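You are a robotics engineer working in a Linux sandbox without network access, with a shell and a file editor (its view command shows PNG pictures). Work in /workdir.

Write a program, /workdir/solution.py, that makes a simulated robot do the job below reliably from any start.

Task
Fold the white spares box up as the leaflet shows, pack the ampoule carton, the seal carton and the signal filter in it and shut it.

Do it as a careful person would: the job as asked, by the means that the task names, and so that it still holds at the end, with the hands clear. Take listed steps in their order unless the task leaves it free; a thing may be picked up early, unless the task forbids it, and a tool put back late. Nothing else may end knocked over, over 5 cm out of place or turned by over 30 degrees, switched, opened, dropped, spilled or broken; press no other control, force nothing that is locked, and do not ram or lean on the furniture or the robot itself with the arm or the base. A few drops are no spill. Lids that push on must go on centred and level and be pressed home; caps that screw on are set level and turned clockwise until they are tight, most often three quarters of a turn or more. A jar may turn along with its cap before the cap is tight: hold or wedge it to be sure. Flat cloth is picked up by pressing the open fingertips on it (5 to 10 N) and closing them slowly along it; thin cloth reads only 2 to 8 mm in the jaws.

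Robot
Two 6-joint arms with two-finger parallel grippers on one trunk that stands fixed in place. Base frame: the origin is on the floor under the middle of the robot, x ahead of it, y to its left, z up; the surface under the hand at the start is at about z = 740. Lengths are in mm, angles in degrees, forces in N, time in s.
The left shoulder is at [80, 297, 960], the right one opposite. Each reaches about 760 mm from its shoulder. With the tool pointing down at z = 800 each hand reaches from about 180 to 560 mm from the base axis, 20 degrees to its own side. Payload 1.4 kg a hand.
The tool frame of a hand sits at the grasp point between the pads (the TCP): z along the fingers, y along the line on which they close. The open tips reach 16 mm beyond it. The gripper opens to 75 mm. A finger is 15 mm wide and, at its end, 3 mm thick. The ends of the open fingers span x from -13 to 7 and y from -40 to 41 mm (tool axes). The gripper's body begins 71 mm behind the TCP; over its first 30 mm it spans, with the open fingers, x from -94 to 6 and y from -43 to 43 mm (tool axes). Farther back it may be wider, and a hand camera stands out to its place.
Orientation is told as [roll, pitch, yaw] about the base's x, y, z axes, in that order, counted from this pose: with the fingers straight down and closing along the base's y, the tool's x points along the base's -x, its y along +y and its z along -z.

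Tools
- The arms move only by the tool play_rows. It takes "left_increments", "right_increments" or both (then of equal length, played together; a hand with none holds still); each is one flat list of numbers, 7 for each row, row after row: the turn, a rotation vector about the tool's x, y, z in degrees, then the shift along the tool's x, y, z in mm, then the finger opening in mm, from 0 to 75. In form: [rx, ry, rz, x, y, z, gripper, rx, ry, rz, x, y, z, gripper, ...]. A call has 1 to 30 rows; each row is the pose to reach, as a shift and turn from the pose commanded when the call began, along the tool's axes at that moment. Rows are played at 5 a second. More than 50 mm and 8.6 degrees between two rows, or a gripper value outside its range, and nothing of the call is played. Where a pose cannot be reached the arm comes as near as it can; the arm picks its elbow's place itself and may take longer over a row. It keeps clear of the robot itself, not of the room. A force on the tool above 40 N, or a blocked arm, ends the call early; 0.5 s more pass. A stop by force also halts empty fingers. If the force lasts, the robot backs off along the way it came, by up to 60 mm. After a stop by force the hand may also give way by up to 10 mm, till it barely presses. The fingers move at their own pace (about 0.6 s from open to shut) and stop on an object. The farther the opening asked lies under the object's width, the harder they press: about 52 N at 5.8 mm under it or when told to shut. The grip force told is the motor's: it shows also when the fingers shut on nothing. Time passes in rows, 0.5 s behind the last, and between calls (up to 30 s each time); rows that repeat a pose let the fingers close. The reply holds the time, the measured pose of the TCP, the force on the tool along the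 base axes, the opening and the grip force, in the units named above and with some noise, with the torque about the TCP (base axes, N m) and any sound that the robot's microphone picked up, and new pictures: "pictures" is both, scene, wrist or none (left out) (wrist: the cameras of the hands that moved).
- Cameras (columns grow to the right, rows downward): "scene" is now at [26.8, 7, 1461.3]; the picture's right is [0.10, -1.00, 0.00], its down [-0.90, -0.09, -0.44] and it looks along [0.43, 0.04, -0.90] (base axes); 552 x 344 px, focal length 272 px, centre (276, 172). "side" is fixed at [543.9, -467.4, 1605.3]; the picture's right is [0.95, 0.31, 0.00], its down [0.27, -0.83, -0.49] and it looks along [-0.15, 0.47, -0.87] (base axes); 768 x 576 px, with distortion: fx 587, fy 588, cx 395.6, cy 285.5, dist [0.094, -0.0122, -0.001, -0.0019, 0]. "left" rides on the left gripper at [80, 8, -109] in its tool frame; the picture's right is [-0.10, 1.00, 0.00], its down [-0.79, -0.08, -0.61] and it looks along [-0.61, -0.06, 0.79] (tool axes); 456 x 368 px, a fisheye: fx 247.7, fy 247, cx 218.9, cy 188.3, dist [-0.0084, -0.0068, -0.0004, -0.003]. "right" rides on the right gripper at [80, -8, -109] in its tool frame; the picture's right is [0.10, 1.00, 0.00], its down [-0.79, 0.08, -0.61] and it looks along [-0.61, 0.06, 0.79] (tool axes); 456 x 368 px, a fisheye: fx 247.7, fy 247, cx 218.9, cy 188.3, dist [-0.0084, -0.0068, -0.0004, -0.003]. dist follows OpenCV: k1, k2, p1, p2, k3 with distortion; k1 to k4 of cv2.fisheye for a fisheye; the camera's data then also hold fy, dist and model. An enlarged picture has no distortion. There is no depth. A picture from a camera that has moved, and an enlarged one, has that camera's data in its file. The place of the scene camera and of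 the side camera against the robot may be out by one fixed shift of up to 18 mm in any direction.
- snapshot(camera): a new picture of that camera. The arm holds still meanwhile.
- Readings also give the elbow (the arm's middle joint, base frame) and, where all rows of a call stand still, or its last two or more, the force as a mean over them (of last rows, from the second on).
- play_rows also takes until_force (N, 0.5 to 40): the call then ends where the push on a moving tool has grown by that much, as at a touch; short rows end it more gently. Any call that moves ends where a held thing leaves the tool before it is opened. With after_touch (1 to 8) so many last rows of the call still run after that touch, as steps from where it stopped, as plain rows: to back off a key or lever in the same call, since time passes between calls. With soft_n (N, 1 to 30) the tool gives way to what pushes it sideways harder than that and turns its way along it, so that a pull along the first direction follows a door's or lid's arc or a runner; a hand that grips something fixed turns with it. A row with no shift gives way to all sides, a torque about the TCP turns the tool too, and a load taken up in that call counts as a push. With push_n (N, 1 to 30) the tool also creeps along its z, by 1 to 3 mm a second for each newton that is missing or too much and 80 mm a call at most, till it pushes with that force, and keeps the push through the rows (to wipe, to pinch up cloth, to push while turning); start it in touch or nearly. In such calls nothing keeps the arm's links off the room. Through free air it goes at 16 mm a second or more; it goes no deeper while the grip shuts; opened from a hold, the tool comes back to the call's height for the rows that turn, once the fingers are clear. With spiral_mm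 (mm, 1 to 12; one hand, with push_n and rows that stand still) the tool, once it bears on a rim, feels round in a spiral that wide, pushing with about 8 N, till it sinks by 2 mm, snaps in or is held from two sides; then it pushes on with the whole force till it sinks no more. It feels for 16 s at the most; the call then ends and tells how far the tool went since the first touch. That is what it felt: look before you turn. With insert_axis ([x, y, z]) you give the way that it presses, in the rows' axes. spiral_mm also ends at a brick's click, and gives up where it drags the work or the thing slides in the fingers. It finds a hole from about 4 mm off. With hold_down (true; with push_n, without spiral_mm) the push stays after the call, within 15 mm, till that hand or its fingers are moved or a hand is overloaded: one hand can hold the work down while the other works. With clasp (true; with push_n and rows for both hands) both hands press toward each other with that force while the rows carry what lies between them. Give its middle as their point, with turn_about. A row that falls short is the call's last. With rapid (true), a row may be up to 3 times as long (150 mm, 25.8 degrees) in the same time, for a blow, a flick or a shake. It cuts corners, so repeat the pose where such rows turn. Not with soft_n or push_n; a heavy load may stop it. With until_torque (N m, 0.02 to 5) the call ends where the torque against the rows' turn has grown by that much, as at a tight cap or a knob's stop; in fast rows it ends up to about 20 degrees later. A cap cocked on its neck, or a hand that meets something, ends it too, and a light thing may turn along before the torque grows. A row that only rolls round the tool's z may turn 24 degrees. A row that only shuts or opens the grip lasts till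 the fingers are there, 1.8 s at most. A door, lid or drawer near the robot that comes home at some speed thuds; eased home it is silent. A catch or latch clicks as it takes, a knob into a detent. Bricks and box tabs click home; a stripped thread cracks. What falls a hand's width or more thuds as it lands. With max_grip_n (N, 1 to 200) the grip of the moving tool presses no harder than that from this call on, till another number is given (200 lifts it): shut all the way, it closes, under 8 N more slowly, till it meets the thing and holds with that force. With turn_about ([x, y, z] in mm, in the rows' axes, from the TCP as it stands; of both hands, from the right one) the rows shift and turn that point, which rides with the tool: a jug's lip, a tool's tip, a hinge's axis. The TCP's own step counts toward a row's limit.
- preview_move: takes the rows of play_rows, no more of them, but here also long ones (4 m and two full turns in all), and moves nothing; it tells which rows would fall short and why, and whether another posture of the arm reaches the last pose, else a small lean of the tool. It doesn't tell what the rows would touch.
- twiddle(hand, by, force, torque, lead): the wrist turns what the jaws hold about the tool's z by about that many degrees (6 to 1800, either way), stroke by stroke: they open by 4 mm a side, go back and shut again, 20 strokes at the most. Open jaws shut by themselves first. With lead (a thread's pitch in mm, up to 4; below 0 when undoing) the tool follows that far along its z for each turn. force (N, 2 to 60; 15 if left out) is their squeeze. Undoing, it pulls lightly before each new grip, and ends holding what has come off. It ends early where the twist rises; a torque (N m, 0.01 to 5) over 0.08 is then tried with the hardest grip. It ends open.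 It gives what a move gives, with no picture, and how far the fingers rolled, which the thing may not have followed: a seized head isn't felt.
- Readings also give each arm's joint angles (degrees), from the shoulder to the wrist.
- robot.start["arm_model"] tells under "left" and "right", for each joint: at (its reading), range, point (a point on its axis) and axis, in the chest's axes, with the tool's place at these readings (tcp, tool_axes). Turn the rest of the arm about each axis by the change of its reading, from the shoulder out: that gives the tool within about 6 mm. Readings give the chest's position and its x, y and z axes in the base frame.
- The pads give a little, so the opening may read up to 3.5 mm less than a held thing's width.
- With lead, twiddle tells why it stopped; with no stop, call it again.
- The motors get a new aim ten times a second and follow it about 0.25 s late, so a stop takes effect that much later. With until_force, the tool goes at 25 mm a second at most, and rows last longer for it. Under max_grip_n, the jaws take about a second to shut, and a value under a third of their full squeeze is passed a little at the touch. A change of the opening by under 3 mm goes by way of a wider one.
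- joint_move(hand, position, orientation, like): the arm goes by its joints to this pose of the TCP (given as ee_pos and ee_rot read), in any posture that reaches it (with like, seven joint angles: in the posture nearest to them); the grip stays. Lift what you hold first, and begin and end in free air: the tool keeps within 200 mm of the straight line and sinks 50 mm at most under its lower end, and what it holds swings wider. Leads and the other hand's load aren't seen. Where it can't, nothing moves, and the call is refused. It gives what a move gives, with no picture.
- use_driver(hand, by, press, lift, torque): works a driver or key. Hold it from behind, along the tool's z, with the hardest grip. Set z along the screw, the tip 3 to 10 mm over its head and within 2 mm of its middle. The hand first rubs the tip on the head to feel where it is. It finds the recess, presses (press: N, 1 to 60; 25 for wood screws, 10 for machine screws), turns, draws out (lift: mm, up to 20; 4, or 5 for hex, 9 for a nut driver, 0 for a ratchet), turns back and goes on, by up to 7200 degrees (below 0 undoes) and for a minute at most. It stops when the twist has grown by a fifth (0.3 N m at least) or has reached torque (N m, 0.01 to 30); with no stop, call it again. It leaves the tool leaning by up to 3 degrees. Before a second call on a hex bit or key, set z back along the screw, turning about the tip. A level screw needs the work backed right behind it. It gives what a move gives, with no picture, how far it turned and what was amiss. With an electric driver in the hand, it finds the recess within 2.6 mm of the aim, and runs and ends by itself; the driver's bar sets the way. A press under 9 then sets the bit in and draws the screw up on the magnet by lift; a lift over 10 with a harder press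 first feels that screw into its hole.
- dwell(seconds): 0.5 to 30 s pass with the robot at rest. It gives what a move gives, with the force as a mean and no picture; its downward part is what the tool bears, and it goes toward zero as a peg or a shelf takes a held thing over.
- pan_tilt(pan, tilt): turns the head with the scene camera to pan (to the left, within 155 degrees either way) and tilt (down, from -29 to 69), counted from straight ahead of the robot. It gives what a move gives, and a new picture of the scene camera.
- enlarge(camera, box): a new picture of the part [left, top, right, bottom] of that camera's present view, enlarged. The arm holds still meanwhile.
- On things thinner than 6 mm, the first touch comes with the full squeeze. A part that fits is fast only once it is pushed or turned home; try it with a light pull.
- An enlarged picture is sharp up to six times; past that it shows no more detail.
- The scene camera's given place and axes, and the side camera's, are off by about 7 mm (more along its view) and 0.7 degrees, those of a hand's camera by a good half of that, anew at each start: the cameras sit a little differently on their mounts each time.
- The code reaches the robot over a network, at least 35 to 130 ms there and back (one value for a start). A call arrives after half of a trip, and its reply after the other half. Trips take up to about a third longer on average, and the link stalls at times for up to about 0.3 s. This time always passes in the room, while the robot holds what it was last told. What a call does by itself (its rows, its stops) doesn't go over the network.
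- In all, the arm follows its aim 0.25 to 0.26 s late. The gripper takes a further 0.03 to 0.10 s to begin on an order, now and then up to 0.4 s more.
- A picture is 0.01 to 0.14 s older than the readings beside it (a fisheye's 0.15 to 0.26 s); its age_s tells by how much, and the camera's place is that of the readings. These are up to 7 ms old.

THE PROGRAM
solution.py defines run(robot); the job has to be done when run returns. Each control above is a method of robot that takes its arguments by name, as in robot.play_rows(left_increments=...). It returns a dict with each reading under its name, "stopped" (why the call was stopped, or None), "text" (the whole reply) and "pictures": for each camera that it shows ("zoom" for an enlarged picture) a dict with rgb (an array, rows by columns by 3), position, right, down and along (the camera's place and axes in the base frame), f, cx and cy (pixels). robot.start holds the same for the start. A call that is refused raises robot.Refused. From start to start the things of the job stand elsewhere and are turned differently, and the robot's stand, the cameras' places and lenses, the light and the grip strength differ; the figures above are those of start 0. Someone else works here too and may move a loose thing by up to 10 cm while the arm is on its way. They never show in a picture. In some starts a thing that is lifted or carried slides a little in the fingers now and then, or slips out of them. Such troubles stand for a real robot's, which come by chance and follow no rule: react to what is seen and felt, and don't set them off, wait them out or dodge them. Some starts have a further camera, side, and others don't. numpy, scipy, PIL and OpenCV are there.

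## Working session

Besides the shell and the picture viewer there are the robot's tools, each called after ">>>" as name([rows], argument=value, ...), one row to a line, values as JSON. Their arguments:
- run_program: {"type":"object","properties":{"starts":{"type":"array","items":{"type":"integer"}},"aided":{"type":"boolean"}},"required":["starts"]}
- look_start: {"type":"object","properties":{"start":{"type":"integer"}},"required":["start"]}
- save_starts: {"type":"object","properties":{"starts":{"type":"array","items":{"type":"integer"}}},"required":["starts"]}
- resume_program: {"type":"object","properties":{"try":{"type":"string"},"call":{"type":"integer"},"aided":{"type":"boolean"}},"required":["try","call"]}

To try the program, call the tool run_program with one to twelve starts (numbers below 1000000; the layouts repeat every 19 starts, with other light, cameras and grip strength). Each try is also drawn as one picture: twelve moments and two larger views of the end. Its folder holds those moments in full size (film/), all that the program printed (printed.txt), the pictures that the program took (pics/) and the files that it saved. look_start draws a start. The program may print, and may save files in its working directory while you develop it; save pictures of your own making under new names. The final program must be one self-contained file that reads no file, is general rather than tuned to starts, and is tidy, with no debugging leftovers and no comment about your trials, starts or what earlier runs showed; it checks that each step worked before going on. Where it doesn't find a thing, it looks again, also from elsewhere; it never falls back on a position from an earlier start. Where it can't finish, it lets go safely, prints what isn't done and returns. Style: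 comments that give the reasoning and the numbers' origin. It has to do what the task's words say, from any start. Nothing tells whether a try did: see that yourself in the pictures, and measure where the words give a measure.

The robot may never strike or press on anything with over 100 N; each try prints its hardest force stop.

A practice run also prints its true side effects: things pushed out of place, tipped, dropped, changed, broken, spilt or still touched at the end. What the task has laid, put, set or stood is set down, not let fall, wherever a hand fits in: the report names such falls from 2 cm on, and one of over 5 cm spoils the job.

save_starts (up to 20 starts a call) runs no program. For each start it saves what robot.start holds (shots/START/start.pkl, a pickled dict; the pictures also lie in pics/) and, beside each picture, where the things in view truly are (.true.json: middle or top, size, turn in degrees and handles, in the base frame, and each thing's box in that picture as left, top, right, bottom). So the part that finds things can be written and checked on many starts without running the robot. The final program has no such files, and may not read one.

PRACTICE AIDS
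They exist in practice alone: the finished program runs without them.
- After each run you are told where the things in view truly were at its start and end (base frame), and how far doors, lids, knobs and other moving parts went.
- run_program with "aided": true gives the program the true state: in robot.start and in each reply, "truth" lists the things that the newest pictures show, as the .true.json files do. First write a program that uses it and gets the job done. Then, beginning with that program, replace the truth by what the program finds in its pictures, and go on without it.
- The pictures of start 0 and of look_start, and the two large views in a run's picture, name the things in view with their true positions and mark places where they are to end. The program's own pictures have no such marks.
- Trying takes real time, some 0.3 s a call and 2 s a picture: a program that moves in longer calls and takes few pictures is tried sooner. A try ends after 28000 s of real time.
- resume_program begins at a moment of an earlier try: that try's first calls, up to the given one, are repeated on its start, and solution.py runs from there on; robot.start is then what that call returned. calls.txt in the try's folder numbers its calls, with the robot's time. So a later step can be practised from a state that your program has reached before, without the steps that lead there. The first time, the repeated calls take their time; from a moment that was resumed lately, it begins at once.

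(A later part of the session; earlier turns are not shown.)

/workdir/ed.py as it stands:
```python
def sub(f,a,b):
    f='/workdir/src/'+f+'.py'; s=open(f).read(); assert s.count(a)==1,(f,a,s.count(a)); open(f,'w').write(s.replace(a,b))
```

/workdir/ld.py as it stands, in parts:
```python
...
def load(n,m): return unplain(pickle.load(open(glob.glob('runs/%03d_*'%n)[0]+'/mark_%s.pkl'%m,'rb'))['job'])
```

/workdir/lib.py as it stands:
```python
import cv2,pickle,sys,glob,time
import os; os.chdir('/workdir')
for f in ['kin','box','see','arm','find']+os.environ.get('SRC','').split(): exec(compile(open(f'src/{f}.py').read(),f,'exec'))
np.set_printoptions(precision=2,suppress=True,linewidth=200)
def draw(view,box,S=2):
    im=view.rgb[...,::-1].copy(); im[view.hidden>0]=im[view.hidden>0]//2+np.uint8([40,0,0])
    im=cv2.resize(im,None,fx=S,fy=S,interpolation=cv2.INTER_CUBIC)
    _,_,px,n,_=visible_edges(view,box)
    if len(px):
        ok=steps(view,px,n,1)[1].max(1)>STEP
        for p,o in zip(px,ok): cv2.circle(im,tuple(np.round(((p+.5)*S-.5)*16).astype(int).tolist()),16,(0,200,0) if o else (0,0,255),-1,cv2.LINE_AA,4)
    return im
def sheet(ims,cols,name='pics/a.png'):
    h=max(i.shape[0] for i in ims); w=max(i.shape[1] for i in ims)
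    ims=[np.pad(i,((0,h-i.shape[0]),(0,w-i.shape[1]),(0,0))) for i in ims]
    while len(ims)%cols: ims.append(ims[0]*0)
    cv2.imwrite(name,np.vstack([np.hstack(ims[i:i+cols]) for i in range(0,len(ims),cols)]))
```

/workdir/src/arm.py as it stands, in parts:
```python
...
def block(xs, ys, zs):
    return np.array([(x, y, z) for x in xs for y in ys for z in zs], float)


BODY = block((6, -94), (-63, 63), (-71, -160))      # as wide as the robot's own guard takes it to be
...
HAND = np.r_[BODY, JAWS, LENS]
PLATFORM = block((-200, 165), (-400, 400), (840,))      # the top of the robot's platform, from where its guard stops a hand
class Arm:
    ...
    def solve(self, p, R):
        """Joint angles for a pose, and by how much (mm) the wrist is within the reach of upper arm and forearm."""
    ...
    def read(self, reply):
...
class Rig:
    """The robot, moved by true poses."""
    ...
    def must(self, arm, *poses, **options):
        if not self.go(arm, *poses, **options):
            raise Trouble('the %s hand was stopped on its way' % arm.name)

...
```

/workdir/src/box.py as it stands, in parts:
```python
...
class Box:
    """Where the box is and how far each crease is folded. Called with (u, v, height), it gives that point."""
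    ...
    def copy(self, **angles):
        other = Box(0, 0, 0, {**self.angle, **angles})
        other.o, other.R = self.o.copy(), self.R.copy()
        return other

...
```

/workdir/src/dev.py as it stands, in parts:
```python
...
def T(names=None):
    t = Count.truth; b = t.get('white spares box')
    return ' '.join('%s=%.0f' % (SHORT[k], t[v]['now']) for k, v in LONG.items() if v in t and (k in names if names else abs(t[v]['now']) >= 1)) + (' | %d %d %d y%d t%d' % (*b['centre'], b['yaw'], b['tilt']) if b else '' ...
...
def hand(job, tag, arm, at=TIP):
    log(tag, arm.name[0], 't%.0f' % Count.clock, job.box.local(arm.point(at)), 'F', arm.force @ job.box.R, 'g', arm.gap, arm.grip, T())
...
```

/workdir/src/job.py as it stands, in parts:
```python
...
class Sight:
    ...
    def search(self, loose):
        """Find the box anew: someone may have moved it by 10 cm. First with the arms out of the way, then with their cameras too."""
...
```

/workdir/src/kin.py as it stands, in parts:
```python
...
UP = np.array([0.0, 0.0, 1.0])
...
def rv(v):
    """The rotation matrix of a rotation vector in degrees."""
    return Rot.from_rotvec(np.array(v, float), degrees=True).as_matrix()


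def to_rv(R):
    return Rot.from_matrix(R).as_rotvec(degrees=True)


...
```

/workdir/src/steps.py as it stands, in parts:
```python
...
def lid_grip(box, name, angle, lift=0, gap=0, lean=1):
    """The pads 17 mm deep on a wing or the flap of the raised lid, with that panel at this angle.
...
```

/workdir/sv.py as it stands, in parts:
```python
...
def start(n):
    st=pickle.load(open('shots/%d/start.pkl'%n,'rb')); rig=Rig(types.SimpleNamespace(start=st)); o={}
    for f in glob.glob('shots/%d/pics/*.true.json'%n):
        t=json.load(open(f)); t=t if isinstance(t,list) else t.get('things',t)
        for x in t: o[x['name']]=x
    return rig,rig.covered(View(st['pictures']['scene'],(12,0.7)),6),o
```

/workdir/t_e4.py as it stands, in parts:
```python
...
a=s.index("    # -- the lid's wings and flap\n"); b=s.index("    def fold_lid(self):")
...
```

```bash
cd /workdir && cat t_pv.py; cat ld.py; cat src/kin.py | sed -n 1,70p
```

```text
import re
def run(robot):
    rig=Rig(robot); L=rig.arms[0]; p0,R0=L.told; first=True
    for yaw in (-90,0,60,-135):
      for z in (815,760):
        out=[]
        for y in (0,100,170,240,300,380):
            R=rv([0,0,yaw])@DOWN; xs=np.arange(320,146,-6.)
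            rows=[float(v) for x in xs for v in (*to_rv(R0.T@R),*((np.array([x,y,z])-p0)@R0),75)]
            t=robot.preview_move(left_increments=rows)['text']
            if y==170 and yaw==-90: log(t[:700])
            m=re.search(r'rows? (\d+)',t); out.append('%d:%s'%(y,'%d'%xs[int(m.group(1))-1] if m else '-')+('b' if 'body' in t else '')+('j' if 'joint' in t else ''))
        log(yaw,z,*out)
import os; os.environ['SRC']='job move fold steps'
exec(open('/workdir/lib.py').read())
def unplain(o):
    if isinstance(o, (list, tuple)): return type(o)(unplain(x) for x in o)
    if isinstance(o, dict):
        d = {k: unplain(x) for k, x in o.items() if k != '__c'}
        if '__c' not in o: return d
        x = object.__new__(globals()[o['__c']]); x.__dict__.update(d); return x
    return o
def load(n,m): return unplain(pickle.load(open(glob.glob('runs/%03d_*'%n)[0]+'/mark_%s.pkl'%m,'rb'))['job'])
"""Fold the white spares box, pack it and shut it.

The blank's shape is known, so it serves to calibrate the scene camera and both arms. From then on a model of the box
is fitted to the pictures before and after each step, and a step is repeated till the model shows that it has worked.
The arms are soft: a push is made by aiming as far beyond the touch as the joints will yield.

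The steps come in the leaflet's order, and the things go in before its last one. Card springs back by about half, so
each crease is folded well past the angle at which it is to rest.
Lengths are in mm, angles in degrees, forces in N.
"""
import re
from contextlib import suppress
from dataclasses import dataclass, field, replace
from functools import partial
from itertools import product

import cv2
import numpy as np
from scipy.linalg import block_diag
from scipy.optimize import least_squares
from scipy.spatial.distance import cdist
from scipy.spatial.transform import Rotation as Rot

UP = np.array([0.0, 0.0, 1.0])
DOWN = np.diag([-1.0, 1.0, -1.0])        # the tool's axes with the fingers down and no yaw


class Trouble(Exception):
    """A step did not work."""


def rv(v):
    """The rotation matrix of a rotation vector in degrees."""
    return Rot.from_rotvec(np.array(v, float), degrees=True).as_matrix()


def to_rv(R):
    return Rot.from_matrix(R).as_rotvec(degrees=True)


def unit(v):
    v = np.asarray(v, float)
    return v / np.linalg.norm(v)


def sin(degrees):
    return np.sin(np.radians(degrees))


def cos(degrees):
    return np.cos(np.radians(degrees))


def cross(a, b):
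    """np.cross for rows of three, without its overhead."""
    return a[..., [1, 2, 0]] * b[..., [2, 0, 1]] - a[..., [2, 0, 1]] * b[..., [1, 2, 0]]


def apart(a, b):
    """How far two sets of points lie apart, seen from above; below 0 where their hulls overlap."""
    ways = np.arange(0, 360, 5)
    normals = np.array([cos(ways), sin(ways)])
    return ((b[:, :2] @ normals).min(0) - (a[:, :2] @ normals).max(0)).max()


def tool_axes(z, x):
    """The tool's axes from the way the fingers point and, roughly, the side that the hand camera is on."""
    z = unit(z)
    x = unit(x - z * np.dot(x, z))
    return np.column_stack([x, np.cross(z, x), z])
```

View /workdir/runs/071_start58/film.png

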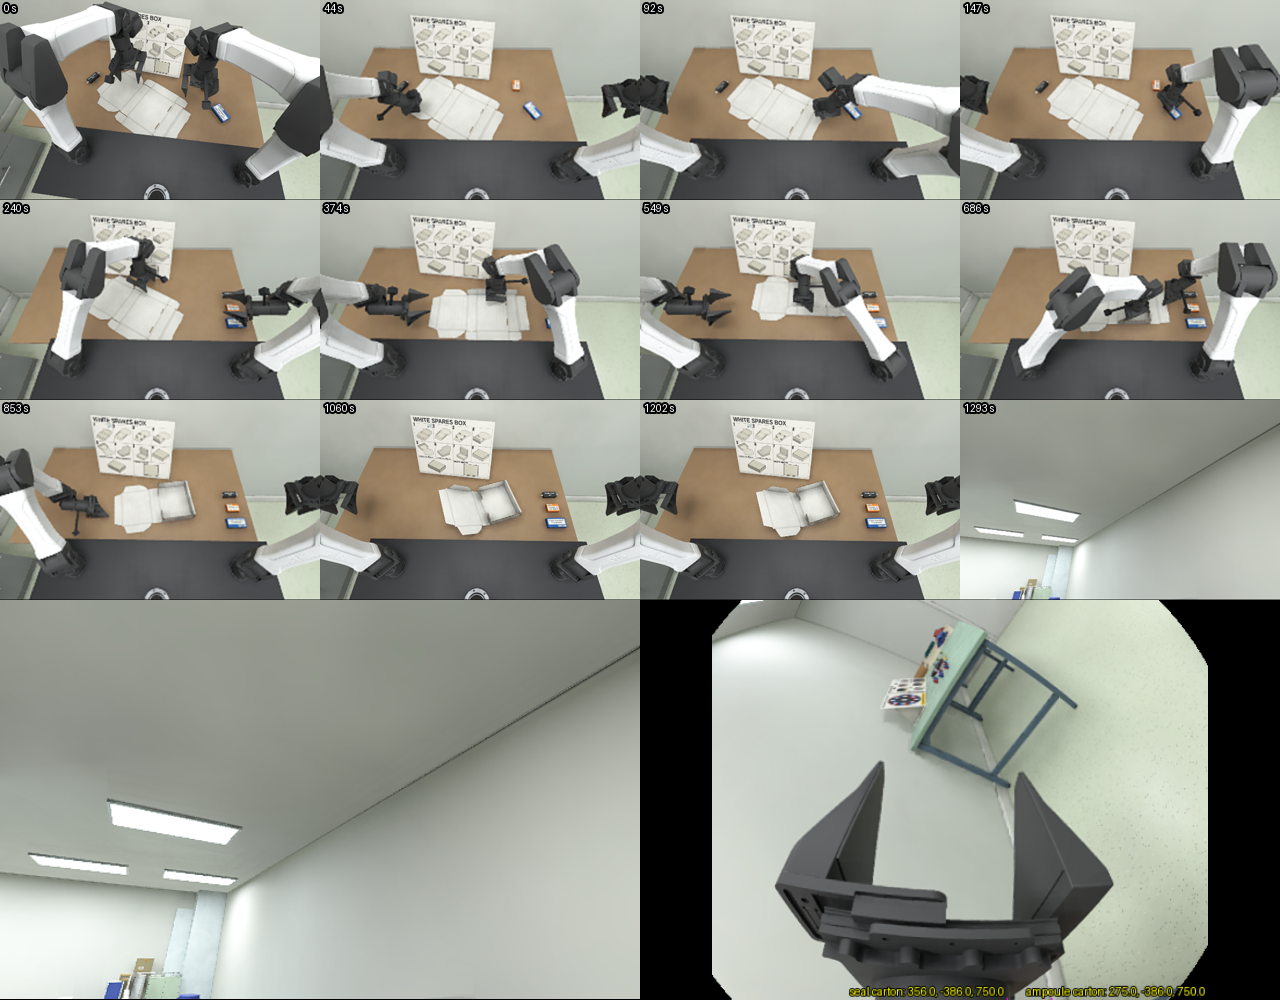

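```bash
cd /workdir && cat > t_pv2.py <<'EOF'
def run(robot):
    rig=Rig(robot); out=[]; rng=np.random.default_rng(int(robot.start['left_ee_pos'][0]*10))
    L=rig.arms[0]; p0,R0=L.told
    box=Box(365,-70,22,{}).copy(back=41)
    k=0
    while k<110:
        b=Box(rng.uniform(335,410),rng.uniform(-100,-40),rng.uniform(5,30),{}).copy(back=rng.uniform(36,44))
        lift=rng.uniform(0,45); ang=rng.choice([0,0,0,10,20,30,45]); lean=rng.choice([0,0.5,1]); gap=rng.choice([0,45,75]) 
        P=lid_grip(b,'wing-',ang,lift,gap,lean)
        P.R=rv(rng.normal(0,5,3))@P.R
        top=P.p+[0,0,110.]; zs=np.arange(0,180,6.)
        ok=[(lambda q,s:(np.minimum(q-L.limits[:,0],L.limits[:,1]-q).min()>1 and s>1))(*L.solve(top-z*UP,P.R)) for z in (0,90,174)]
        if not all(ok): continue
        k+=1
        rows=[float(v) for z in zs for v in (*to_rv(R0.T@P.R),*((top-z*UP-p0)@R0),gap)]
        try: t=robot.preview_move(left_increments=rows)['text']
        except robot.Refused as e: t='REFUSED %s'%e
        out.append((top,P.R,gap,t))
    pickle.dump(out,open('pv.pkl','wb'))
EOF
./mk t_pv2.py; sed -n 75,140p src/box.py | grep -n -A12 "def __init__"
```

```text
13:    def __init__(self, x, y, yaw, angles=None):
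14-        self.o = np.array([x, y, TABLE], float)
15-        self.R = rv([0, 0, yaw])
16-        self.angle = dict(angles or dict.fromkeys(NAMES, 0.0))
17-
18-    def __call__(self, u, v, h):
19-        return self.o + self.R @ np.array([u, v, h], float)
20-
21-    @property
22-    def yaw(self):
23-        return np.degrees(np.arctan2(self.R[1, 0], self.R[0, 0]))
24-
25-    @property
```

>>> run_program(starts=[58,59])

```text
start 58: the program ran to its end; ended at 11 s after 110 calls; force stops 0; side effects: none; picture: runs/072_start58/film.png
truly, at the start (base frame, mm): white spares box middle [321.0, 76.0, 741.0], turned -28.0 degrees; ampoule carton middle [341.0, -279.0, 750.0], turned 35.0 degrees; white spares box inside top [322.0, 78.0, 743.0], turned -28.0 degrees; seal carton middle [494.0, -210.0, 750.0], turned 174.0 degrees; signal filter middle [476.0, 439.0, 750.0], turned -31.0 degrees; white spares box back wall middle [371.0, 169.0, 741.0], turned to -0.0 degrees (shut 90.0, open 0.0); white spares box right front ear middle [381.0, -78.0, 741.0], turned to -0.0 degrees (shut 90.0, open 0.0); white spares box inner wall middle [246.0, -65.0, 741.0], turned to 0.0 degrees (shut 90.0, open 0.0); white spares box wall top middle [259.0, -41.0, 741.0], turned to -0.0 degrees (shut 90.0, open 0.0); white spares box front wall middle [272.0, -17.0, 741.0], turned to -0.0 degrees (shut 90.0, open 0.0); white spares box lid middle [419.0, 258.0, 741.0], turned to 0.0 degrees (shut 90.0, open 0.0); white spares box left back ear middle [261.0, 228.0, 741.0], turned to 0.0 degrees (shut 90.0, open 0.0); white spares box right back ear middle [482.0, 110.0, 741.0], turned to 0.0 degrees (shut 90.0, open 0.0); white spares box left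 side middle [211.0, 135.0, 741.0], turned to 0.0 degrees (shut 90.0, open 0.0); white spares box left lid wing middle [319.0, 315.0, 741.0], turned to 0.0 degrees (shut 90.0, open 0.0); white spares box right side middle [432.0, 17.0, 741.0], turned to 0.0 degrees (shut 90.0, open 0.0)
truly, at the end (base frame, mm): white spares box middle [321.0, 76.0, 741.0], turned -28.0 degrees; ampoule carton middle [341.0, -279.0, 750.0], turned 35.0 degrees; white spares box inside top [322.0, 78.0, 743.0], turned -28.0 degrees; seal carton middle [494.0, -210.0, 750.0], turned 174.0 degrees; signal filter middle [476.0, 439.0, 750.0], turned -31.0 degrees; white spares box back wall middle [371.0, 169.0, 741.0], turned to -0.0 degrees (shut 90.0, open 0.0); white spares box right front ear middle [381.0, -78.0, 741.0], turned to -0.0 degrees (shut 90.0, open 0.0); white spares box inner wall middle [246.0, -65.0, 741.0], turned to 0.0 degrees (shut 90.0, open 0.0); white spares box wall top middle [259.0, -41.0, 741.0], turned to -0.0 degrees (shut 90.0, open 0.0); white spares box front wall middle [272.0, -17.0, 741.0], turned to -0.0 degrees (shut 90.0, open 0.0); white spares box lid middle [419.0, 258.0, 741.0], turned to 0.0 degrees (shut 90.0, open 0.0); white spares box left back ear middle [261.0, 228.0, 741.0], turned to 0.0 degrees (shut 90.0, open 0.0); white spares box right back ear middle [482.0, 110.0, 741.0], turned to 0.0 degrees (shut 90.0, open 0.0); white spares box left side middle [211.0, 135.0, 741.0], turned to 0.0 degrees (shut 90.0, open 0.0); white spares box left lid wing middle [319.0, 315.0, 741.0], turned to 0.0 degrees (shut 90.0, open 0.0); white spares box right side middle [432.0, 17.0, 741.0], turned to 0.0 degrees (shut 90.0, open 0.0)
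truly, parts that move: white spares box back wall turns from 90 (shut) to 0 (open) degrees: -0 at the start, -0 to -0 on the way, -0 at the end; white spares box right front ear turns from 90 (shut) to 0 (open) degrees: -0 at the start, -0 to -0 on the way, -0 at the end; white spares box inner wall turns from 90 (shut) to 0 (open) degrees: 0 at the start, 0 to 0 on the way, 0 at the end; white spares box wall top turns from 90 (shut) to 0 (open) degrees: -0 at the start, -0 to -0 on the way, -0 at the end; white spares box front wall turns from 90 (shut) to 0 (open) degrees: -0 at the start, -0 to -0 on the way, -0 at the end; white spares box lid turns from 90 (shut) to 0 (open) degrees: 0 at the start, 0 to 0 on the way, 0 at the end; white spares box left back ear turns from 90 (shut) to 0 (open) degrees: 0 at the start, 0 to 0 on the way, 0 at the end; white spares box right back ear turns from 90 (shut) to 0 (open) degrees: 0 at the start, 0 to 0 on the way, 0 at the end

start 59: the program ran to its end; ended at 14 s after 110 calls; force stops 0; side effects: none; picture: runs/072_start59/film.png
truly, at the start (base frame, mm): white spares box middle [283.0, 9.0, 741.0], turned -16.0 degrees; ampoule carton middle [266.0, -285.0, 750.0], turned -22.0 degrees; white spares box inside top [284.0, 11.0, 743.0], turned -16.0 degrees; seal carton middle [488.0, -267.0, 750.0], turned 60.0 degrees; signal filter middle [237.0, 529.0, 750.0], turned -36.0 degrees; white spares box right front ear middle [374.0, -128.0, 741.0], turned to -0.0 degrees (shut 90.0, open 0.0); white spares box inner wall middle [239.0, -144.0, 741.0], turned to -0.0 degrees (shut 90.0, open 0.0); white spares box wall top middle [247.0, -119.0, 741.0], turned to -0.0 degrees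 (shut 90.0, open 0.0); white spares box back wall middle [312.0, 111.0, 741.0], turned to -0.0 degrees (shut 90.0, open 0.0); white spares box front wall middle [254.0, -92.0, 741.0], turned to -0.0 degrees (shut 90.0, open 0.0); white spares box lid middle [340.0, 208.0, 741.0], turned to 0.0 degrees (shut 90.0, open 0.0); white spares box right side middle [404.0, -25.0, 741.0], turned to 0.0 degrees (shut 90.0, open 0.0); white spares box left back ear middle [191.0, 145.0, 741.0], turned to 0.0 degrees (shut 90.0, open 0.0); white spares box left lid wing middle [229.0, 242.0, 741.0], turned to 0.0 degrees (shut 90.0, open 0.0); white spares box right back ear middle [433.0, 76.0, 741.0], turned to 0.0 degrees (shut 90.0, open 0.0); white spares box right lid wing middle [451.0, 179.0, 741.0], turned to 0.0 degrees (shut 90.0, open 0.0)
truly, at the end (base frame, mm): white spares box middle [283.0, 9.0, 741.0], turned -16.0 degrees; ampoule carton middle [266.0, -285.0, 750.0], turned -22.0 degrees; white spares box inside top [284.0, 11.0, 743.0], turned -16.0 degrees; seal carton middle [488.0, -267.0, 750.0], turned 60.0 degrees; signal filter middle [237.0, 529.0, 750.0], turned -36.0 degrees; white spares box right front ear middle [374.0, -128.0, 741.0], turned to -0.0 degrees (shut 90.0, open 0.0); white spares box inner wall middle [239.0, -144.0, 741.0], turned to -0.0 degrees (shut 90.0, open 0.0); white spares box wall top middle [247.0, -119.0, 741.0], turned to -0.0 degrees (shut 90.0, open 0.0); white spares box back wall middle [312.0, 111.0, 741.0], turned to -0.0 degrees (shut 90.0, open 0.0); white spares box front wall middle [254.0, -92.0, 741.0], turned to -0.0 degrees (shut 90.0, open 0.0); white spares box lid middle [340.0, 208.0, 741.0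], turned to 0.0 degrees (shut 90.0, open 0.0); white spares box right side middle [404.0, -25.0, 741.0], turned to 0.0 degrees (shut 90.0, open 0.0); white spares box left back ear middle [191.0, 145.0, 741.0], turned to 0.0 degrees (shut 90.0, open 0.0); white spares box left lid wing middle [229.0, 242.0, 741.0], turned to 0.0 degrees (shut 90.0, open 0.0); white spares box right back ear middle [433.0, 76.0, 741.0], turned to 0.0 degrees (shut 90.0, open 0.0); white spares box right lid wing middle [451.0, 179.0, 741.0], turned to 0.0 degrees (shut 90.0, open 0.0)
truly, parts that move: white spares box right front ear turns from 90 (shut) to 0 (open) degrees: -0 at the start, -0 to -0 on the way, -0 at the end; white spares box inner wall turns from 90 (shut) to 0 (open) degrees: -0 at the start, -0 to -0 on the way, -0 at the end; white spares box wall top turns from 90 (shut) to 0 (open) degrees: -0 at the start, -0 to -0 on the way, -0 at the end; white spares box back wall turns from 90 (shut) to 0 (open) degrees: -0 at the start, -0 to -0 on the way, -0 at the end; white spares box front wall turns from 90 (shut) to 0 (open) degrees: -0 at the start, -0 to -0 on the way, -0 at the end; white spares box lid turns from 90 (shut) to 0 (open) degrees: 0 at the start, 0 to 0 on the way, 0 at the end; white spares box right side turns from 90 (shut) to 0 (open) degrees: 0 at the start, 0 to 0 on the way, 0 at the end; white spares box left back ear turns from 90 (shut) to 0 (open) degrees: 0 at the start, 0 to 0 on the way, 0 at the end
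```

```bash
cd /workdir && cat > t_pv3.py <<'EOF'
exec(open('/workdir/ld.py').read())
D=sum([pickle.load(open('runs/072_start%d/pv.pkl'%s,'rb')) for s in (58,59)],[])
print(D[0][3][:600]); 
rows=[]
for top,R,gap,t in D:
    m=re.search(r"row (\d+): the arm would meet the robot's body; short by ([\d.]+) mm",t)
    if not m: rows.append((top,R,gap,None)); continue
    k=int(m[1]); rows.append((top,R,gap,top[2]-6*(k-1)+float(m[2]),k))
print(sum(r[3] is None for r in rows),len(rows))
for r in rows[:60]:
    if r[3] is None: continue
    p=np.r_[r[0][:2],r[3]]; pts=p+HAND@r[1].T
    d=np.maximum(pts[:,0]-165,pts[:,2]-840); j=d.argmin()
    print(p.round(),r[4],'gap',r[2],'z',r[1][:,2].round(2),'x',r[1][:,0].round(2),'model %.0f'%d[j],HAND[j],pts[j].round())
EOF
python3 t_pv3.py
```

```text
left hand would fall short: row 18, 19, 20, 21, 22, 23, 24, 25, 26, 27, 28, 29, 30 (row 18: the arm would meet the robot's body; short by 7.0 mm and 0.0 degrees; no clear posture reaches the last pose from here)
15 220
[195.  74. 889.] 18 gap 45 z [ 0.54 -0.39 -0.75] x [ 0.31  0.92 -0.25] model 27 [  6. -57. -20.] [141.  93. 867.]
[167.  61. 902.] 15 gap 0 z [ 0.49 -0.58 -0.65] x [ 0.6   0.76 -0.23] model 32 [  6. -57. -20.] [124.  93. 872.]
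[222.  39. 867.] 24 gap 45 z [ 0.15 -0.64 -0.75] x [ 0.9   0.4  -0.16] model 17 [-70. -57. -20.] [133.  61. 857.]
[166.  55. 883.] 24 gap 75 z [ 0.23 -0.08 -0.97] x [0.92 0.35 0.19] model 40 [-70. -57. -20.] [ 78.  86. 880.]
[138.  45. 892.] 18 gap 75 z [ 0.25 -0.55 -0.8 ] x [ 0.39  0.81 -0.44] model 42 [  6. -57. -20.] [ 85.  72. 882.]
[202.  21. 888.] 21 gap 75 z [ 0.62  0.04 -0.78] x [0.62 0.59 0.52] model 8 [-70. -57. -20.] [119.  25. 848.]
[174.  73. 896.] 20 gap 45 z [ 0.43 -0.33 -0.84] x [ 0.46  0.88 -0.11] model 42 [  6. -57. -20.] [124. 104. 882.]
[182.  44. 889.] 24 gap 75 z [ 0.12 -0.29 -0.95] x [ 0.91  0.42 -0.02] model 49 [  6. -57. -20.] [162. 101. 889.]
[235.  30. 854.] 30 gap 75 z [ 0.29 -0.22 -0.93] x [0.95 0.17 0.26] model -0 [-70. -57. -20.] [157.  77. 840.]
[213.  15. 870.] 27 gap 45 z [ 0.4   0.04 -0.92] x [0.71 0.62 0.34] model 13 [-70. -57. -20.] [122.  15. 853.]
[145.  65. 898.] 17 gap 45 z [ 0.58 -0.19 -0.8 ] x [ 0.09  0.98 -0.17] model 40 [  6. -57. -20.] [ 88.  73. 880.]
[199.  39. 892.] 16 gap 45 z [ 0.65 -0.42 -0.63] x [0.57 0.82 0.05] model 18 [-70. -57. -20.] [117.  13. 858.]
[142.  10. 897.] 17 gap 75 z [ 0.22 -0.51 -0.83] x [ 0.87  0.48 -0.07] model 42 [  6. -57. -20.] [118.  64. 882.]
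[177.  60. 884.] 21 gap 75 z [ 0.08 -0.4  -0.91] x [0.99 0.13 0.03] model 38 [-70. -57. -20.] [100. 110. 878.]
[198.   9. 873.] 27 gap 45 z [ 0.48  0.04 -0.88] x [0.82 0.35 0.46] model 10 [-70. -57. -20.] [113.  37. 850.]
[252.  65. 885.] 22 gap 45 z [ 0.41 -0.47 -0.78] x [0.91 0.16 0.38] model 19 [-70. -57. -20.] [184. 113. 846.]
[243.  66. 880.] 23 gap 75 z [ 0.39 -0.45 -0.8 ] x [0.92 0.19 0.34] model 6 [-70. -57. -20.] [171. 111. 844.]
[206.  79. 879.] 23 gap 45 z [ 0.36 -0.46 -0.82] x [0.88 0.46 0.13] model 14 [-70. -57. -20.] [120. 100. 854.]
[159.  32. 896.] 19 gap 0 z [ 0.63 -0.23 -0.74] x [0.72 0.52 0.46] model 11 [-70. -57. -20.] [ 80.  47. 851.]
[167.  36. 901.] 14 gap 45 z [ 0.53 -0.5  -0.69] x [0.77 0.63 0.14] model 25 [-70. -57. -20.] [ 82.  36. 865.]
[134.  35. 901.] 16 gap 45 z [ 0.46 -0.5  -0.73] x [ 0.7   0.71 -0.05] model 36 [  6. -57. -20.] [ 98.  77. 876.]
[178.  10. 886.] 24 gap 75 z [ 0.27 -0.08 -0.96] x [0.81 0.56 0.18] model 40 [-70. -57. -20.] [ 86.  20. 880.]
[204.  85. 885.] 22 gap 75 z [ 0.53 -0.26 -0.81] x [0.6  0.79 0.14] model 18 [-70. -57. -20.] [117.  67. 858.]
[141.  51. 901.] 15 gap 75 z [ 0.55 -0.44 -0.71] x [ 0.53  0.84 -0.11] model 36 [  6. -57. -20.] [ 97.  83. 876.]
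[194.  54. 891.] 20 gap 45 z [ 0.63 -0.26 -0.73] x [0.61 0.74 0.27] model 12 [-70. -57. -20.] [111.  42. 852.]
[177.  72. 894.] 19 gap 75 z [ 0.39 -0.5  -0.77] x [0.89 0.42 0.18] model 23 [-70. -57. -20.] [ 93.  96. 863.]
[224. 111. 883.] 22 gap 45 z [ 0.5  -0.4  -0.77] x [0.83 0.46 0.31] model 5 [-70. -57. -20.] [143. 132. 845.]
[179.  72. 895.] 18 gap 75 z [ 0.1  -0.68 -0.73] x [ 0.63  0.61 -0.48] model 39 [  6. -57. -20.] [137. 113. 879.]
[193.  21. 891.] 19 gap 75 z [ 0.38 -0.21 -0.9 ] x [ 0.08  0.98 -0.19] model 46 [  6. -57. -20.] [134.  31. 886.]
[187.  28. 889.] 23 gap 75 z [ 0.2  -0.3  -0.93] x [ 0.63  0.77 -0.11] model 47 [  6. -57. -20.] [144.  71. 887.]
[215.  92. 871.] 23 gap 0 z [ 0.3  -0.41 -0.86] x [0.94 0.28 0.2 ] model 7 [-70. -57. -20.] [135. 130. 847.]
[230. 103. 892.] 20 gap 45 z [ 0.55 -0.39 -0.74] x [0.82 0.41 0.4 ] model 8 [-70. -57. -20.] [153. 128. 848.]
[171.  13. 886.] 24 gap 45 z [ 0.35 -0.11 -0.93] x [0.9  0.33 0.3 ] model 32 [-70. -57. -20.] [ 86.  46. 872.]
[214.  34. 859.] 29 gap 45 z [ 0.14 -0.28 -0.95] x [0.91 0.42 0.01] model 20 [-70. -57. -20.] [125.  59. 860.]
[209.  80. 890.] 19 gap 45 z [ 0.63 -0.43 -0.64] x [0.63 0.77 0.1 ] model 13 [-70. -57. -20.] [127.  62. 853.]
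[257.  88. 838.] 30 gap 45 z [ 0.2  -0.25 -0.95] x [0.79 0.61 0.01] model -1 [-70. -57. -20.] [164.  93. 838.]
[154.  51. 897.] 16 gap 0 z [ 0.47 -0.45 -0.76] x [ 0.26  0.89 -0.37] model 39 [  6. -57. -20.] [ 98.  67. 879.]
[178.  49. 895.] 17 gap 75 z [ 0.67 -0.13 -0.73] x [0.56 0.74 0.39] model 10 [-70. -57. -20.] [ 98.  38. 850.]
[160. -24. 888.] 23 gap 75 z [ 0.05 -0.31 -0.95] x [ 0.96  0.27 -0.04] model 49 [  6. -57. -20.] [149.  35. 889.]
[206.  79. 880.] 19 gap 75 z [ 0.56 -0.31 -0.77] x [ 0.28  0.94 -0.17] model 18 [  6. -57. -20.] [152.  97. 858.]
[173. -16. 890.] 24 gap 45 z [ 0.22 -0.28 -0.94] x [0.87 0.48 0.06] model 45 [-70. -57. -20.] [ 83.   3. 885.]
[209.  41. 878.] 23 gap 0 z [ 0.38 -0.38 -0.84] x [ 0.67  0.74 -0.04] model 24 [  6. -57. -20.] [169.  85. 864.]
[170.  35. 897.] 19 gap 0 z [ 0.39 -0.42 -0.82] x [ 0.72  0.69 -0.02] model 40 [  6. -57. -20.] [134.  80. 880.]
[226.  61. 856.] 29 gap 75 z [ 0.38 -0.09 -0.92] x [0.92 0.12 0.37] model 1 [-70. -57. -20.] [149. 111. 841.]
[166.  42. 899.] 18 gap 0 z [ 0.66 -0.33 -0.68] x [0.71 0.58 0.4 ] model 9 [-70. -57. -20.] [ 88.  50. 849.]
[195.  78. 887.] 22 gap 45 z [ 0.54 -0.3  -0.79] x [0.83 0.34 0.44] model 7 [-70. -57. -20.] [118. 111. 847.]
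[161.  85. 901.] 17 gap 45 z [ 0.56 -0.46 -0.7 ] x [0.78 0.57 0.25] model 18 [-70. -57. -20.] [ 79.  93. 858.]
[214.  82. 885.] 18 gap 45 z [ 0.43 -0.52 -0.74] x [0.88 0.43 0.21] model 9 [-70. -57. -20.] [132. 104. 849.]
[226.  80. 896.] 20 gap 75 z [ 0.63 -0.29 -0.72] x [0.75 0.48 0.45] model 10 [-70. -57. -20.] [148.  99. 850.]
[194.  91. 897.] 17 gap 45 z [ 0.64 -0.39 -0.66] x [0.71 0.62 0.33] model 9 [-70. -57. -20.] [115.  95. 849.]
[221.  66. 873.] 23 gap 0 z [ 0.45 -0.31 -0.84] x [0.63 0.78 0.05] model 16 [-70. -57. -20.] [132.  49. 856.]
[213.  46. 860.] 28 gap 75 z [ 0.1  -0.37 -0.92] x [ 0.92  0.39 -0.05] model 21 [-70. -57. -20.] [125.  74. 861.]
[202. 108. 883.] 21 gap 75 z [ 0.52 -0.16 -0.84] x [0.69 0.66 0.3 ] model 13 [-70. -57. -20.] [115. 107. 853.]
[183.  37. 896.] 21 gap 0 z [ 0.5  -0.2  -0.85] x [0.53 0.84 0.11] model 35 [-70. -57. -20.] [ 97.  10. 875.]
[178.  20. 891.] 23 gap 0 z [ 0.34 -0.29 -0.89] x [0.87 0.45 0.19] model 32 [-70. -57. -20.] [ 90.  43. 872.]
[177.  84. 900.] 17 gap 0 z [ 0.54 -0.41 -0.73] x [ 0.55  0.83 -0.05] model 36 [  6. -57. -20.] [133. 118. 876.]
[223.  -3. 852.] 30 gap 0 z [ 0.15 -0.25 -0.96] x [0.93 0.38 0.04] model 12 [-70. -57. -20.] [135.  26. 852.]
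[187.  57. 886.] 23 gap 45 z [ 0.57 -0.2  -0.8 ] x [0.78 0.44 0.45] model 8 [-70. -57. -20.] [106.  80. 848.]
```

```bash
cd /workdir && cat >> t_pv3.py <<'EOF'
print('----')
from scipy.optimize import least_squares
G=[r for r in rows if r[3] is not None and r[4]>1]
def low(p,R,x0,x1,y,z1,edge,z0=-160,n=40):
    # lowest point of the box that is over the platform
    c=block((x0,x1),(-y,y),(z0,z1))@R.T+p
    best=np.inf
    for i in range(8):
        if c[i,0]<edge: best=min(best,c[i,2])
        for j in range(i):
            if (c[i,0]-edge)*(c[j,0]-edge)<0: t=(edge-c[i,0])/(c[j,0]-c[i,0]); best=min(best,c[i,2]+t*(c[j,2]-c[i,2]))
    return min(best,1000)
def res(a): return np.array([low(np.r_[r[0][:2],r[3]],r[1],*a[:5])-a[5] for r in G])
s=least_squares(res,[-94,6,63,16,165,840],loss='soft_l1',f_scale=1); print(s.x.round(1), np.percentile(abs(res(s.x)),[50,75,90,100]).round(1))
e=res(s.x)
for r,d in zip(G,e):
    if abs(d)>4: print(np.r_[r[0][:2],r[3]].round(),r[1][:,2].round(2),r[1][:,0].round(2),round(d))
EOF
python3 t_pv3.py | sed -n '/----/,$p' | head -50
```

```text
----
[-52.3  51.   49.2  15.8 182.8 839.5] [ 8.5 12.5 15.9 73.5]
[195.  74. 889.] [ 0.54 -0.39 -0.75] [ 0.31  0.92 -0.25] -5
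[167.  61. 902.] [ 0.49 -0.58 -0.65] [ 0.6   0.76 -0.23] 4
[222.  39. 867.] [ 0.15 -0.64 -0.75] [ 0.9   0.4  -0.16] -12
[166.  55. 883.] [ 0.23 -0.08 -0.97] [0.92 0.35 0.19] 11
[202.  21. 888.] [ 0.62  0.04 -0.78] [0.62 0.59 0.52] -8
[174.  73. 896.] [ 0.43 -0.33 -0.84] [ 0.46  0.88 -0.11] 12
[182.  44. 889.] [ 0.12 -0.29 -0.95] [ 0.91  0.42 -0.02] 18
[235.  30. 854.] [ 0.29 -0.22 -0.93] [0.95 0.17 0.26] -19
[213.  15. 870.] [ 0.4   0.04 -0.92] [0.71 0.62 0.34] -12
[145.  65. 898.] [ 0.58 -0.19 -0.8 ] [ 0.09  0.98 -0.17] 9
[142.  10. 897.] [ 0.22 -0.51 -0.83] [ 0.87  0.48 -0.07] 13
[177.  60. 884.] [ 0.08 -0.4  -0.91] [0.99 0.13 0.03] 9
[198.   9. 873.] [ 0.48  0.04 -0.88] [0.82 0.35 0.46] -11
[252.  65. 885.] [ 0.41 -0.47 -0.78] [0.91 0.16 0.38] 48
[243.  66. 880.] [ 0.39 -0.45 -0.8 ] [0.92 0.19 0.34] 24
[206.  79. 879.] [ 0.36 -0.46 -0.82] [0.88 0.46 0.13] -8
[167.  36. 901.] [ 0.53 -0.5  -0.69] [0.77 0.63 0.14] 9
[134.  35. 901.] [ 0.46 -0.5  -0.73] [ 0.7   0.71 -0.05] 14
[178.  10. 886.] [ 0.27 -0.08 -0.96] [0.81 0.56 0.18] 11
[141.  51. 901.] [ 0.55 -0.44 -0.71] [ 0.53  0.84 -0.11] 11
[194.  54. 891.] [ 0.63 -0.26 -0.73] [0.61 0.74 0.27] -4
[224. 111. 883.] [ 0.5  -0.4  -0.77] [0.83 0.46 0.31] -13
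[179.  72. 895.] [ 0.1  -0.68 -0.73] [ 0.63  0.61 -0.48] -5
[193.  21. 891.] [ 0.38 -0.21 -0.9 ] [ 0.08  0.98 -0.19] 8
[187.  28. 889.] [ 0.2  -0.3  -0.93] [ 0.63  0.77 -0.11] 13
[215.  92. 871.] [ 0.3  -0.41 -0.86] [0.94 0.28 0.2 ] -16
[171.  13. 886.] [ 0.35 -0.11 -0.93] [0.9  0.33 0.3 ] 6
[214.  34. 859.] [ 0.14 -0.28 -0.95] [0.91 0.42 0.01] -11
[178.  49. 895.] [ 0.67 -0.13 -0.73] [0.56 0.74 0.39] -4
[160. -24. 888.] [ 0.05 -0.31 -0.95] [ 0.96  0.27 -0.04] 17
[206.  79. 880.] [ 0.56 -0.31 -0.77] [ 0.28  0.94 -0.17] -6
[173. -16. 890.] [ 0.22 -0.28 -0.94] [0.87 0.48 0.06] 16
[170.  35. 897.] [ 0.39 -0.42 -0.82] [ 0.72  0.69 -0.02] 15
[226.  61. 856.] [ 0.38 -0.09 -0.92] [0.92 0.12 0.37] -24
[195.  78. 887.] [ 0.54 -0.3  -0.79] [0.83 0.34 0.44] -9
[214.  82. 885.] [ 0.43 -0.52 -0.74] [0.88 0.43 0.21] -9
[221.  66. 873.] [ 0.45 -0.31 -0.84] [0.63 0.78 0.05] -9
[213.  46. 860.] [ 0.1  -0.37 -0.92] [ 0.92  0.39 -0.05] -12
[202. 108. 883.] [ 0.52 -0.16 -0.84] [0.69 0.66 0.3 ] -8
[183.  37. 896.] [ 0.5  -0.2  -0.85] [0.53 0.84 0.11] 12
[178.  20. 891.] [ 0.34 -0.29 -0.89] [0.87 0.45 0.19] 7
[177.  84. 900.] [ 0.54 -0.41 -0.73] [ 0.55  0.83 -0.05] 13
[223.  -3. 852.] [ 0.15 -0.25 -0.96] [0.93 0.38 0.04] -19
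[187.  57. 886.] [ 0.57 -0.2  -0.8 ] [0.78 0.44 0.45] -9
[141.  27. 901.] [ 0.49 -0.47 -0.74] [ 0.61  0.79 -0.11] 11
[208.  80. 879.] [ 0.34 -0.46 -0.82] [0.87 0.47 0.1 ] -7
[148.  48. 897.] [ 0.53 -0.21 -0.82] [ 0.24  0.97 -0.09] 13
[167.  33. 890.] [ 0.13 -0.34 -0.93] [0.95 0.32 0.01] 17
```

```bash
cd /workdir && cat > t_pv4.py <<'EOF'
exec(open('/workdir/t_pv3.py').read().split("print(sum(")[0].replace('print(D[0][3][:600]);',''))
G=[r for r in rows if r[3] is not None and r[4]>1]
P=np.array([np.r_[r[0][:2],r[3]] for r in G]); RR=np.array([r[1] for r in G])
def sd(pts,edge,top):
    dx,dz=pts[...,0]-edge,pts[...,2]-top
    return np.where((dx>0)|(dz>0),np.hypot(np.maximum(dx,0),np.maximum(dz,0)),np.maximum(dx,dz))
def world(t): return P[:,None]+np.einsum('nij,kj->nki',RR,t)
def show(name,res,x0s):
    best=min((least_squares(res,x0,loss='soft_l1',f_scale=1) for x0 in x0s),key=lambda s:s.cost); e=res(best.x)
    print(name,best.x.round(1),np.percentile(abs(e),[50,75,90,100]).round(1)); return e
rng=np.random.default_rng(0)
for k in (1,2,3):
    show('spheres %d'%k,lambda a:(sd(world(a[2:].reshape(k,4)[:,:3]),a[0],a[1])-a[2:].reshape(k,4)[:,3]).min(1),[np.r_[165,840,np.concatenate([[rng.uniform(-60,10),rng.uniform(-30,30),rng.uniform(-120,0),rng.uniform(40,90)] for _ in range(k)])] for _ in range(12)])
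t=np.linspace(0,1,30)[:,None]
show('capsule',lambda a:(sd(world(a[2:5]*t+a[5:8]*(1-t)),a[0],a[1])-a[8]).min(1),[[165,840,0,0,-30,-44,0,-150,70]])
def boxpts(x0,x1,y,z1,z0=-160):
    c=block((x0,x1),(-y,y),(z0,z1)); return np.vstack([c[i]*t+c[j]*(1-t) for i in range(8) for j in range(i) if (c[i]!=c[j]).sum()==1])
e=show('box+m',lambda a:(sd(world(boxpts(*a[2:6])),a[0],a[1])-a[6]).min(1),[[165,840,-50,10,40,z,m] for z in (0,16,-20) for m in (0,20,40)])
EOF
python3 t_pv4.py
```

```text
spheres 1 [124.3 779.4  -1.7 -10.3 -30.6 136.6] [ 2.2  4.3  6.8 69. ]
spheres 2 [147.8 836.5 -39.6 -31.3 -54.5  61.9  -1.4 -25.1  -6.9  51.7] [ 1.1  2.6  3.6 70.9]
spheres 3 [ 147.8  836.5   -1.4  -25.1   -6.9   51.7   29.    14.8 -110.7   61.3  -39.6  -31.3  -54.5   61.9] [ 1.1  2.6  3.6 70.9]
capsule [ 151.3  841.8   -0.2  -37.4   11.  -101.8  -57.7  -81.1   25.4] [ 0.8  1.3  2.8 72.8]
box+m [129.4 787.2   1.    1.    6.7 -32.  131.9] [ 2.1  4.2  7.2 70.1]
```

```bash
cd /workdir && cat > t_pv5.py <<'EOF'
exec(open('/workdir/t_pv4.py').read().split("rng=")[0])
t=np.linspace(0,1,9)[:,None,None]
def hull(y1=63,yt=41,x=-94,zb=-60): return np.linspace(block((6,-7),(-yt,yt),(16,)),block((6,x),(-y1,y1),(zb,)),9).reshape(-1,3)
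e=show('hull',lambda a:(sd(world(np.r_[hull(),BODY]),a[0],a[1])-a[2]).min(1),[[150,840,25]])
e=show('hull free',lambda a:(sd(world(np.r_[hull(*a[3:]),BODY]),a[0],a[1])-a[2]).min(1),[[150,840,25,63,41,-94,-60]])
for r,d in zip(G,e):
    if abs(d)>4: print(np.r_[r[0][:2],r[3]].round(),r[4],r[1][:,2].round(2),r[1][:,0].round(2),round(d))
for top,R,gap,t in D:
    if abs(top[0]-252)<1 and abs(top[1]-65)<1: print(top,t)
EOF
python3 t_pv5.py; grep -n "HAND\|JAWS\|BODY\|PLATFORM" src/*.py | cut -c1-170
```

```text
hull [143.4 823.7  36.2] [ 1.3  2.2  3.3 72.5]
hull free [149.6 836.9  21.5  61.4  44.1 -96.6 -67.2] [ 0.8  1.4  2.3 71.7]
[252.  65. 885.] 22 [ 0.41 -0.47 -0.78] [0.91 0.16 0.38] 9
[243.  66. 880.] 23 [ 0.39 -0.45 -0.8 ] [0.92 0.19 0.34] 7
[230. 103. 892.] 20 [ 0.55 -0.39 -0.74] [0.82 0.41 0.4 ] 5
[226.  80. 896.] 20 [ 0.63 -0.29 -0.72] [0.75 0.48 0.45] 7
[255.  88. 817.] 30 [ 0.06 -0.78 -0.63] [ 0.59  0.54 -0.61] 4
[187.  56. 907.] 11 [ 0.7  -0.49 -0.52] [0.67 0.7  0.25] 4
[185.  63. 910.] 14 [ 0.77 -0.28 -0.57] [0.56 0.73 0.39] 8
[179.  51. 898.] 18 [ 0.67 -0.21 -0.71] [0.69 0.53 0.49] 5
[249. 103. 882.] 22 [ 0.55 -0.19 -0.81] [0.82 0.29 0.49] 8
[167.  66. 974.] 2 [ 0.71 -0.37 -0.6 ] [0.62 0.73 0.28] 72
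[ 252.49   65.16 1006.5 ] left hand would fall short: row 22, 23, 24, 25, 26, 27, 28, 29, 30 (row 22: the arm would meet the robot's body; short by 4.0 mm and 0.0 degrees; no clear posture reaches the last pose from here)
src/arm.py:51:BODY = block((6, -94), (-63, 63), (-71, -160))      # as wide as the robot's own guard takes it to be
src/arm.py:52:JAWS = block((6, -70), (-57, 57), (-20, -71))       # likewise
src/arm.py:54:HAND = np.r_[BODY, JAWS, LENS]
src/arm.py:55:PLATFORM = block((-200, 165), (-400, 400), (840,))      # the top of the robot's platform, from where its guard stops a hand
src/arm.py:331:            view.hide(PLATFORM, 4)
src/find.py:192:        return (moved(item) < 120 and item.p[0] > PLATFORM[-1, 0] + 25 and around.on_table(item.p) > -60 and around.off_leaflet(item.p[None]) > 0
src/job.py:26:        points = p + HAND @ R.T
src/job.py:27:        platform = np.maximum(points[:, 0] - PLATFORM[-1, 0], points[:, 2] - PLATFORM[-1, 2]).min()
src/job.py:30:        leaflet = self.around.off_leaflet(pose.p + np.r_[HAND, tips] @ pose.R.T)
src/move.py:187:        ways, bulk = arm.ways(arm.goal, pose, 11), np.r_[HAND, grid((50, 25), (35, 35), (0, 1))]
```

```bash
cd /workdir && cp -r src old/src_071 && python3 - <<'EOF'
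from ed import sub
sub('arm', """PLATFORM = block((-200, 165), (-400, 400), (840,))      # the top of the robot's platform, from where its guard stops a hand
""", """PLATFORM = block((-200, 165), (-400, 400), (840,))      # the top of the robot's platform
# The robot's guard keeps this hull, of the body and the fingers as if open, 22 mm from this edge (x, z): by preview_move.
GUARDED = np.vstack([BODY, *np.linspace(block((6, -7), (-44, 44), (16,)), block((6, -96), (-62, 62), (-67,)), 6)])
GUARDED_EDGE = np.array([150, 837])
""")
sub('job', """        platform = np.maximum(points[:, 0] - PLATFORM[-1, 0], points[:, 2] - PLATFORM[-1, 2]).min()
""", """        off = (p + GUARDED @ R.T)[:, ::2] - GUARDED_EDGE
        platform = min((points - PLATFORM[-1])[:, ::2].max(1).min() - 6, (np.hypot(*off.clip(0).T) + off.max(1).clip(max=0)).min() - 22)
""")
sub('job', "min(spare - 10, 3 * slack, platform - 6, foot, leaflet)", "min(spare - 10, 3 * slack, platform, foot, leaflet)")
sub('steps', """                rig.must(arm, pose, speed=70)
            hand(self, 'up', arm)  # DEV
""", """                rig.must(arm, pose, speed=70)
                hand(self, 'way', arm)  # DEV
""")
EOF
./mk 71/63:raise_back 71/67:raise_back LAST=raise_back QUIET=1
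```

```text
try runs/071_start63 call 534
try runs/071_start67 call 394
```

>>> resume_program(try="runs/071_start67", call=394, aided=true)

```text
start 67: the program ran to its end; ended at 974 s after 151 calls; force stops 2, the hardest at 40 N; side effects: none; picture: runs/073_start67/film.png
truly, at the start (base frame, mm): white spares box middle [428.0, -128.0, 741.0], turned -12.0 degrees; ampoule carton middle [343.0, -416.0, 750.0], turned -41.0 degrees; white spares box inside top [428.0, -127.0, 743.0], turned -12.0 degrees; seal carton middle [646.0, -366.0, 750.0], turned -137.0 degrees; signal filter middle [450.0, 271.0, 750.0], turned -106.0 degrees; white spares box left back ear middle [326.0, 0.0, 741.0], turned to 0.0 degrees (shut 90.0, open 0.0); white spares box inner wall middle [396.0, -285.0, 741.0], turned to -0.0 degrees (shut 90.0, open 0.0); white spares box wall top middle [401.0, -259.0, 741.0], turned to -0.0 degrees (shut 90.0, open 0.0); white spares box left side middle [305.0, -103.0, 741.0], turned to 0.0 degrees (shut 90.0, open 0.0); white spares box front wall middle [407.0, -232.0, 741.0], turned to -0.0 degrees (shut 90.0, open 0.0); white spares box left lid wing middle [357.0, 100.0, 741.0], turned to 0.0 degrees (shut 90.0, open 0.0); white spares box left front ear middle [283.0, -208.0, 741.0], turned to -0.0 degrees (shut 90.0, open 0.0); white spares box back wall middle [449.0, -25.0, 741.0], turned to -0.0 degrees (shut 90.0, open 0.0); white spares box right front ear middle [529.0, -259.0, 741.0], turned to -0.0 degrees (shut 90.0, open 0.0); white spares box lid middle [469.0, 74.0, 741.0], turned to 0.0 degrees (shut 90.0, open 0.0); white spares box lid flap middle [489.0, 168.0, 741.0], turned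 to 0.0 degrees (shut 90.0, open 0.0)
truly, at the end (base frame, mm): white spares box middle [406.0, -83.0, 741.0], turned 7.0 degrees; ampoule carton middle [343.0, -416.0, 750.0], turned -41.0 degrees; white spares box inside top [405.0, -81.0, 743.0], turned 7.0 degrees; seal carton middle [646.0, -366.0, 750.0], turned -137.0 degrees; signal filter middle [397.0, -510.0, 750.0], turned -89.0 degrees
truly, parts that move: white spares box left back ear turns from 90 (shut) to 0 (open) degrees: 0 at the start, -28.4 to 158.8 on the way, 90.6 at the end; white spares box inner wall turns from 90 (shut) to 0 (open) degrees: -0 at the start, -0 to 110 on the way, 98.8 at the end; white spares box wall top turns from 90 (shut) to 0 (open) degrees: -0 at the start, -0.3 to 98.4 on the way, 80.2 at the end; white spares box left side turns from 90 (shut) to 0 (open) degrees: 0 at the start, 0 to 148.2 on the way, 90.5 at the end; white spares box front wall turns from 90 (shut) to 0 (open) degrees: -0 at the start, -6.8 to 90.6 on the way, 89.5 at the end; white spares box left lid wing turns from 90 (shut) to 0 (open) degrees: 0 at the start, 0 to 0.3 on the way, 0.3 at the end; white spares box left front ear turns from 90 (shut) to 0 (open) degrees: -0 at the start, -27.9 to 157.8 on the way, 89.6 at the end; white spares box back wall turns from 90 (shut) to 0 (open) degrees: -0 at the start, -3.1 to 36.4 on the way, 9.4 at the end
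FAILED raise_back Trouble('it did not come out right')
```

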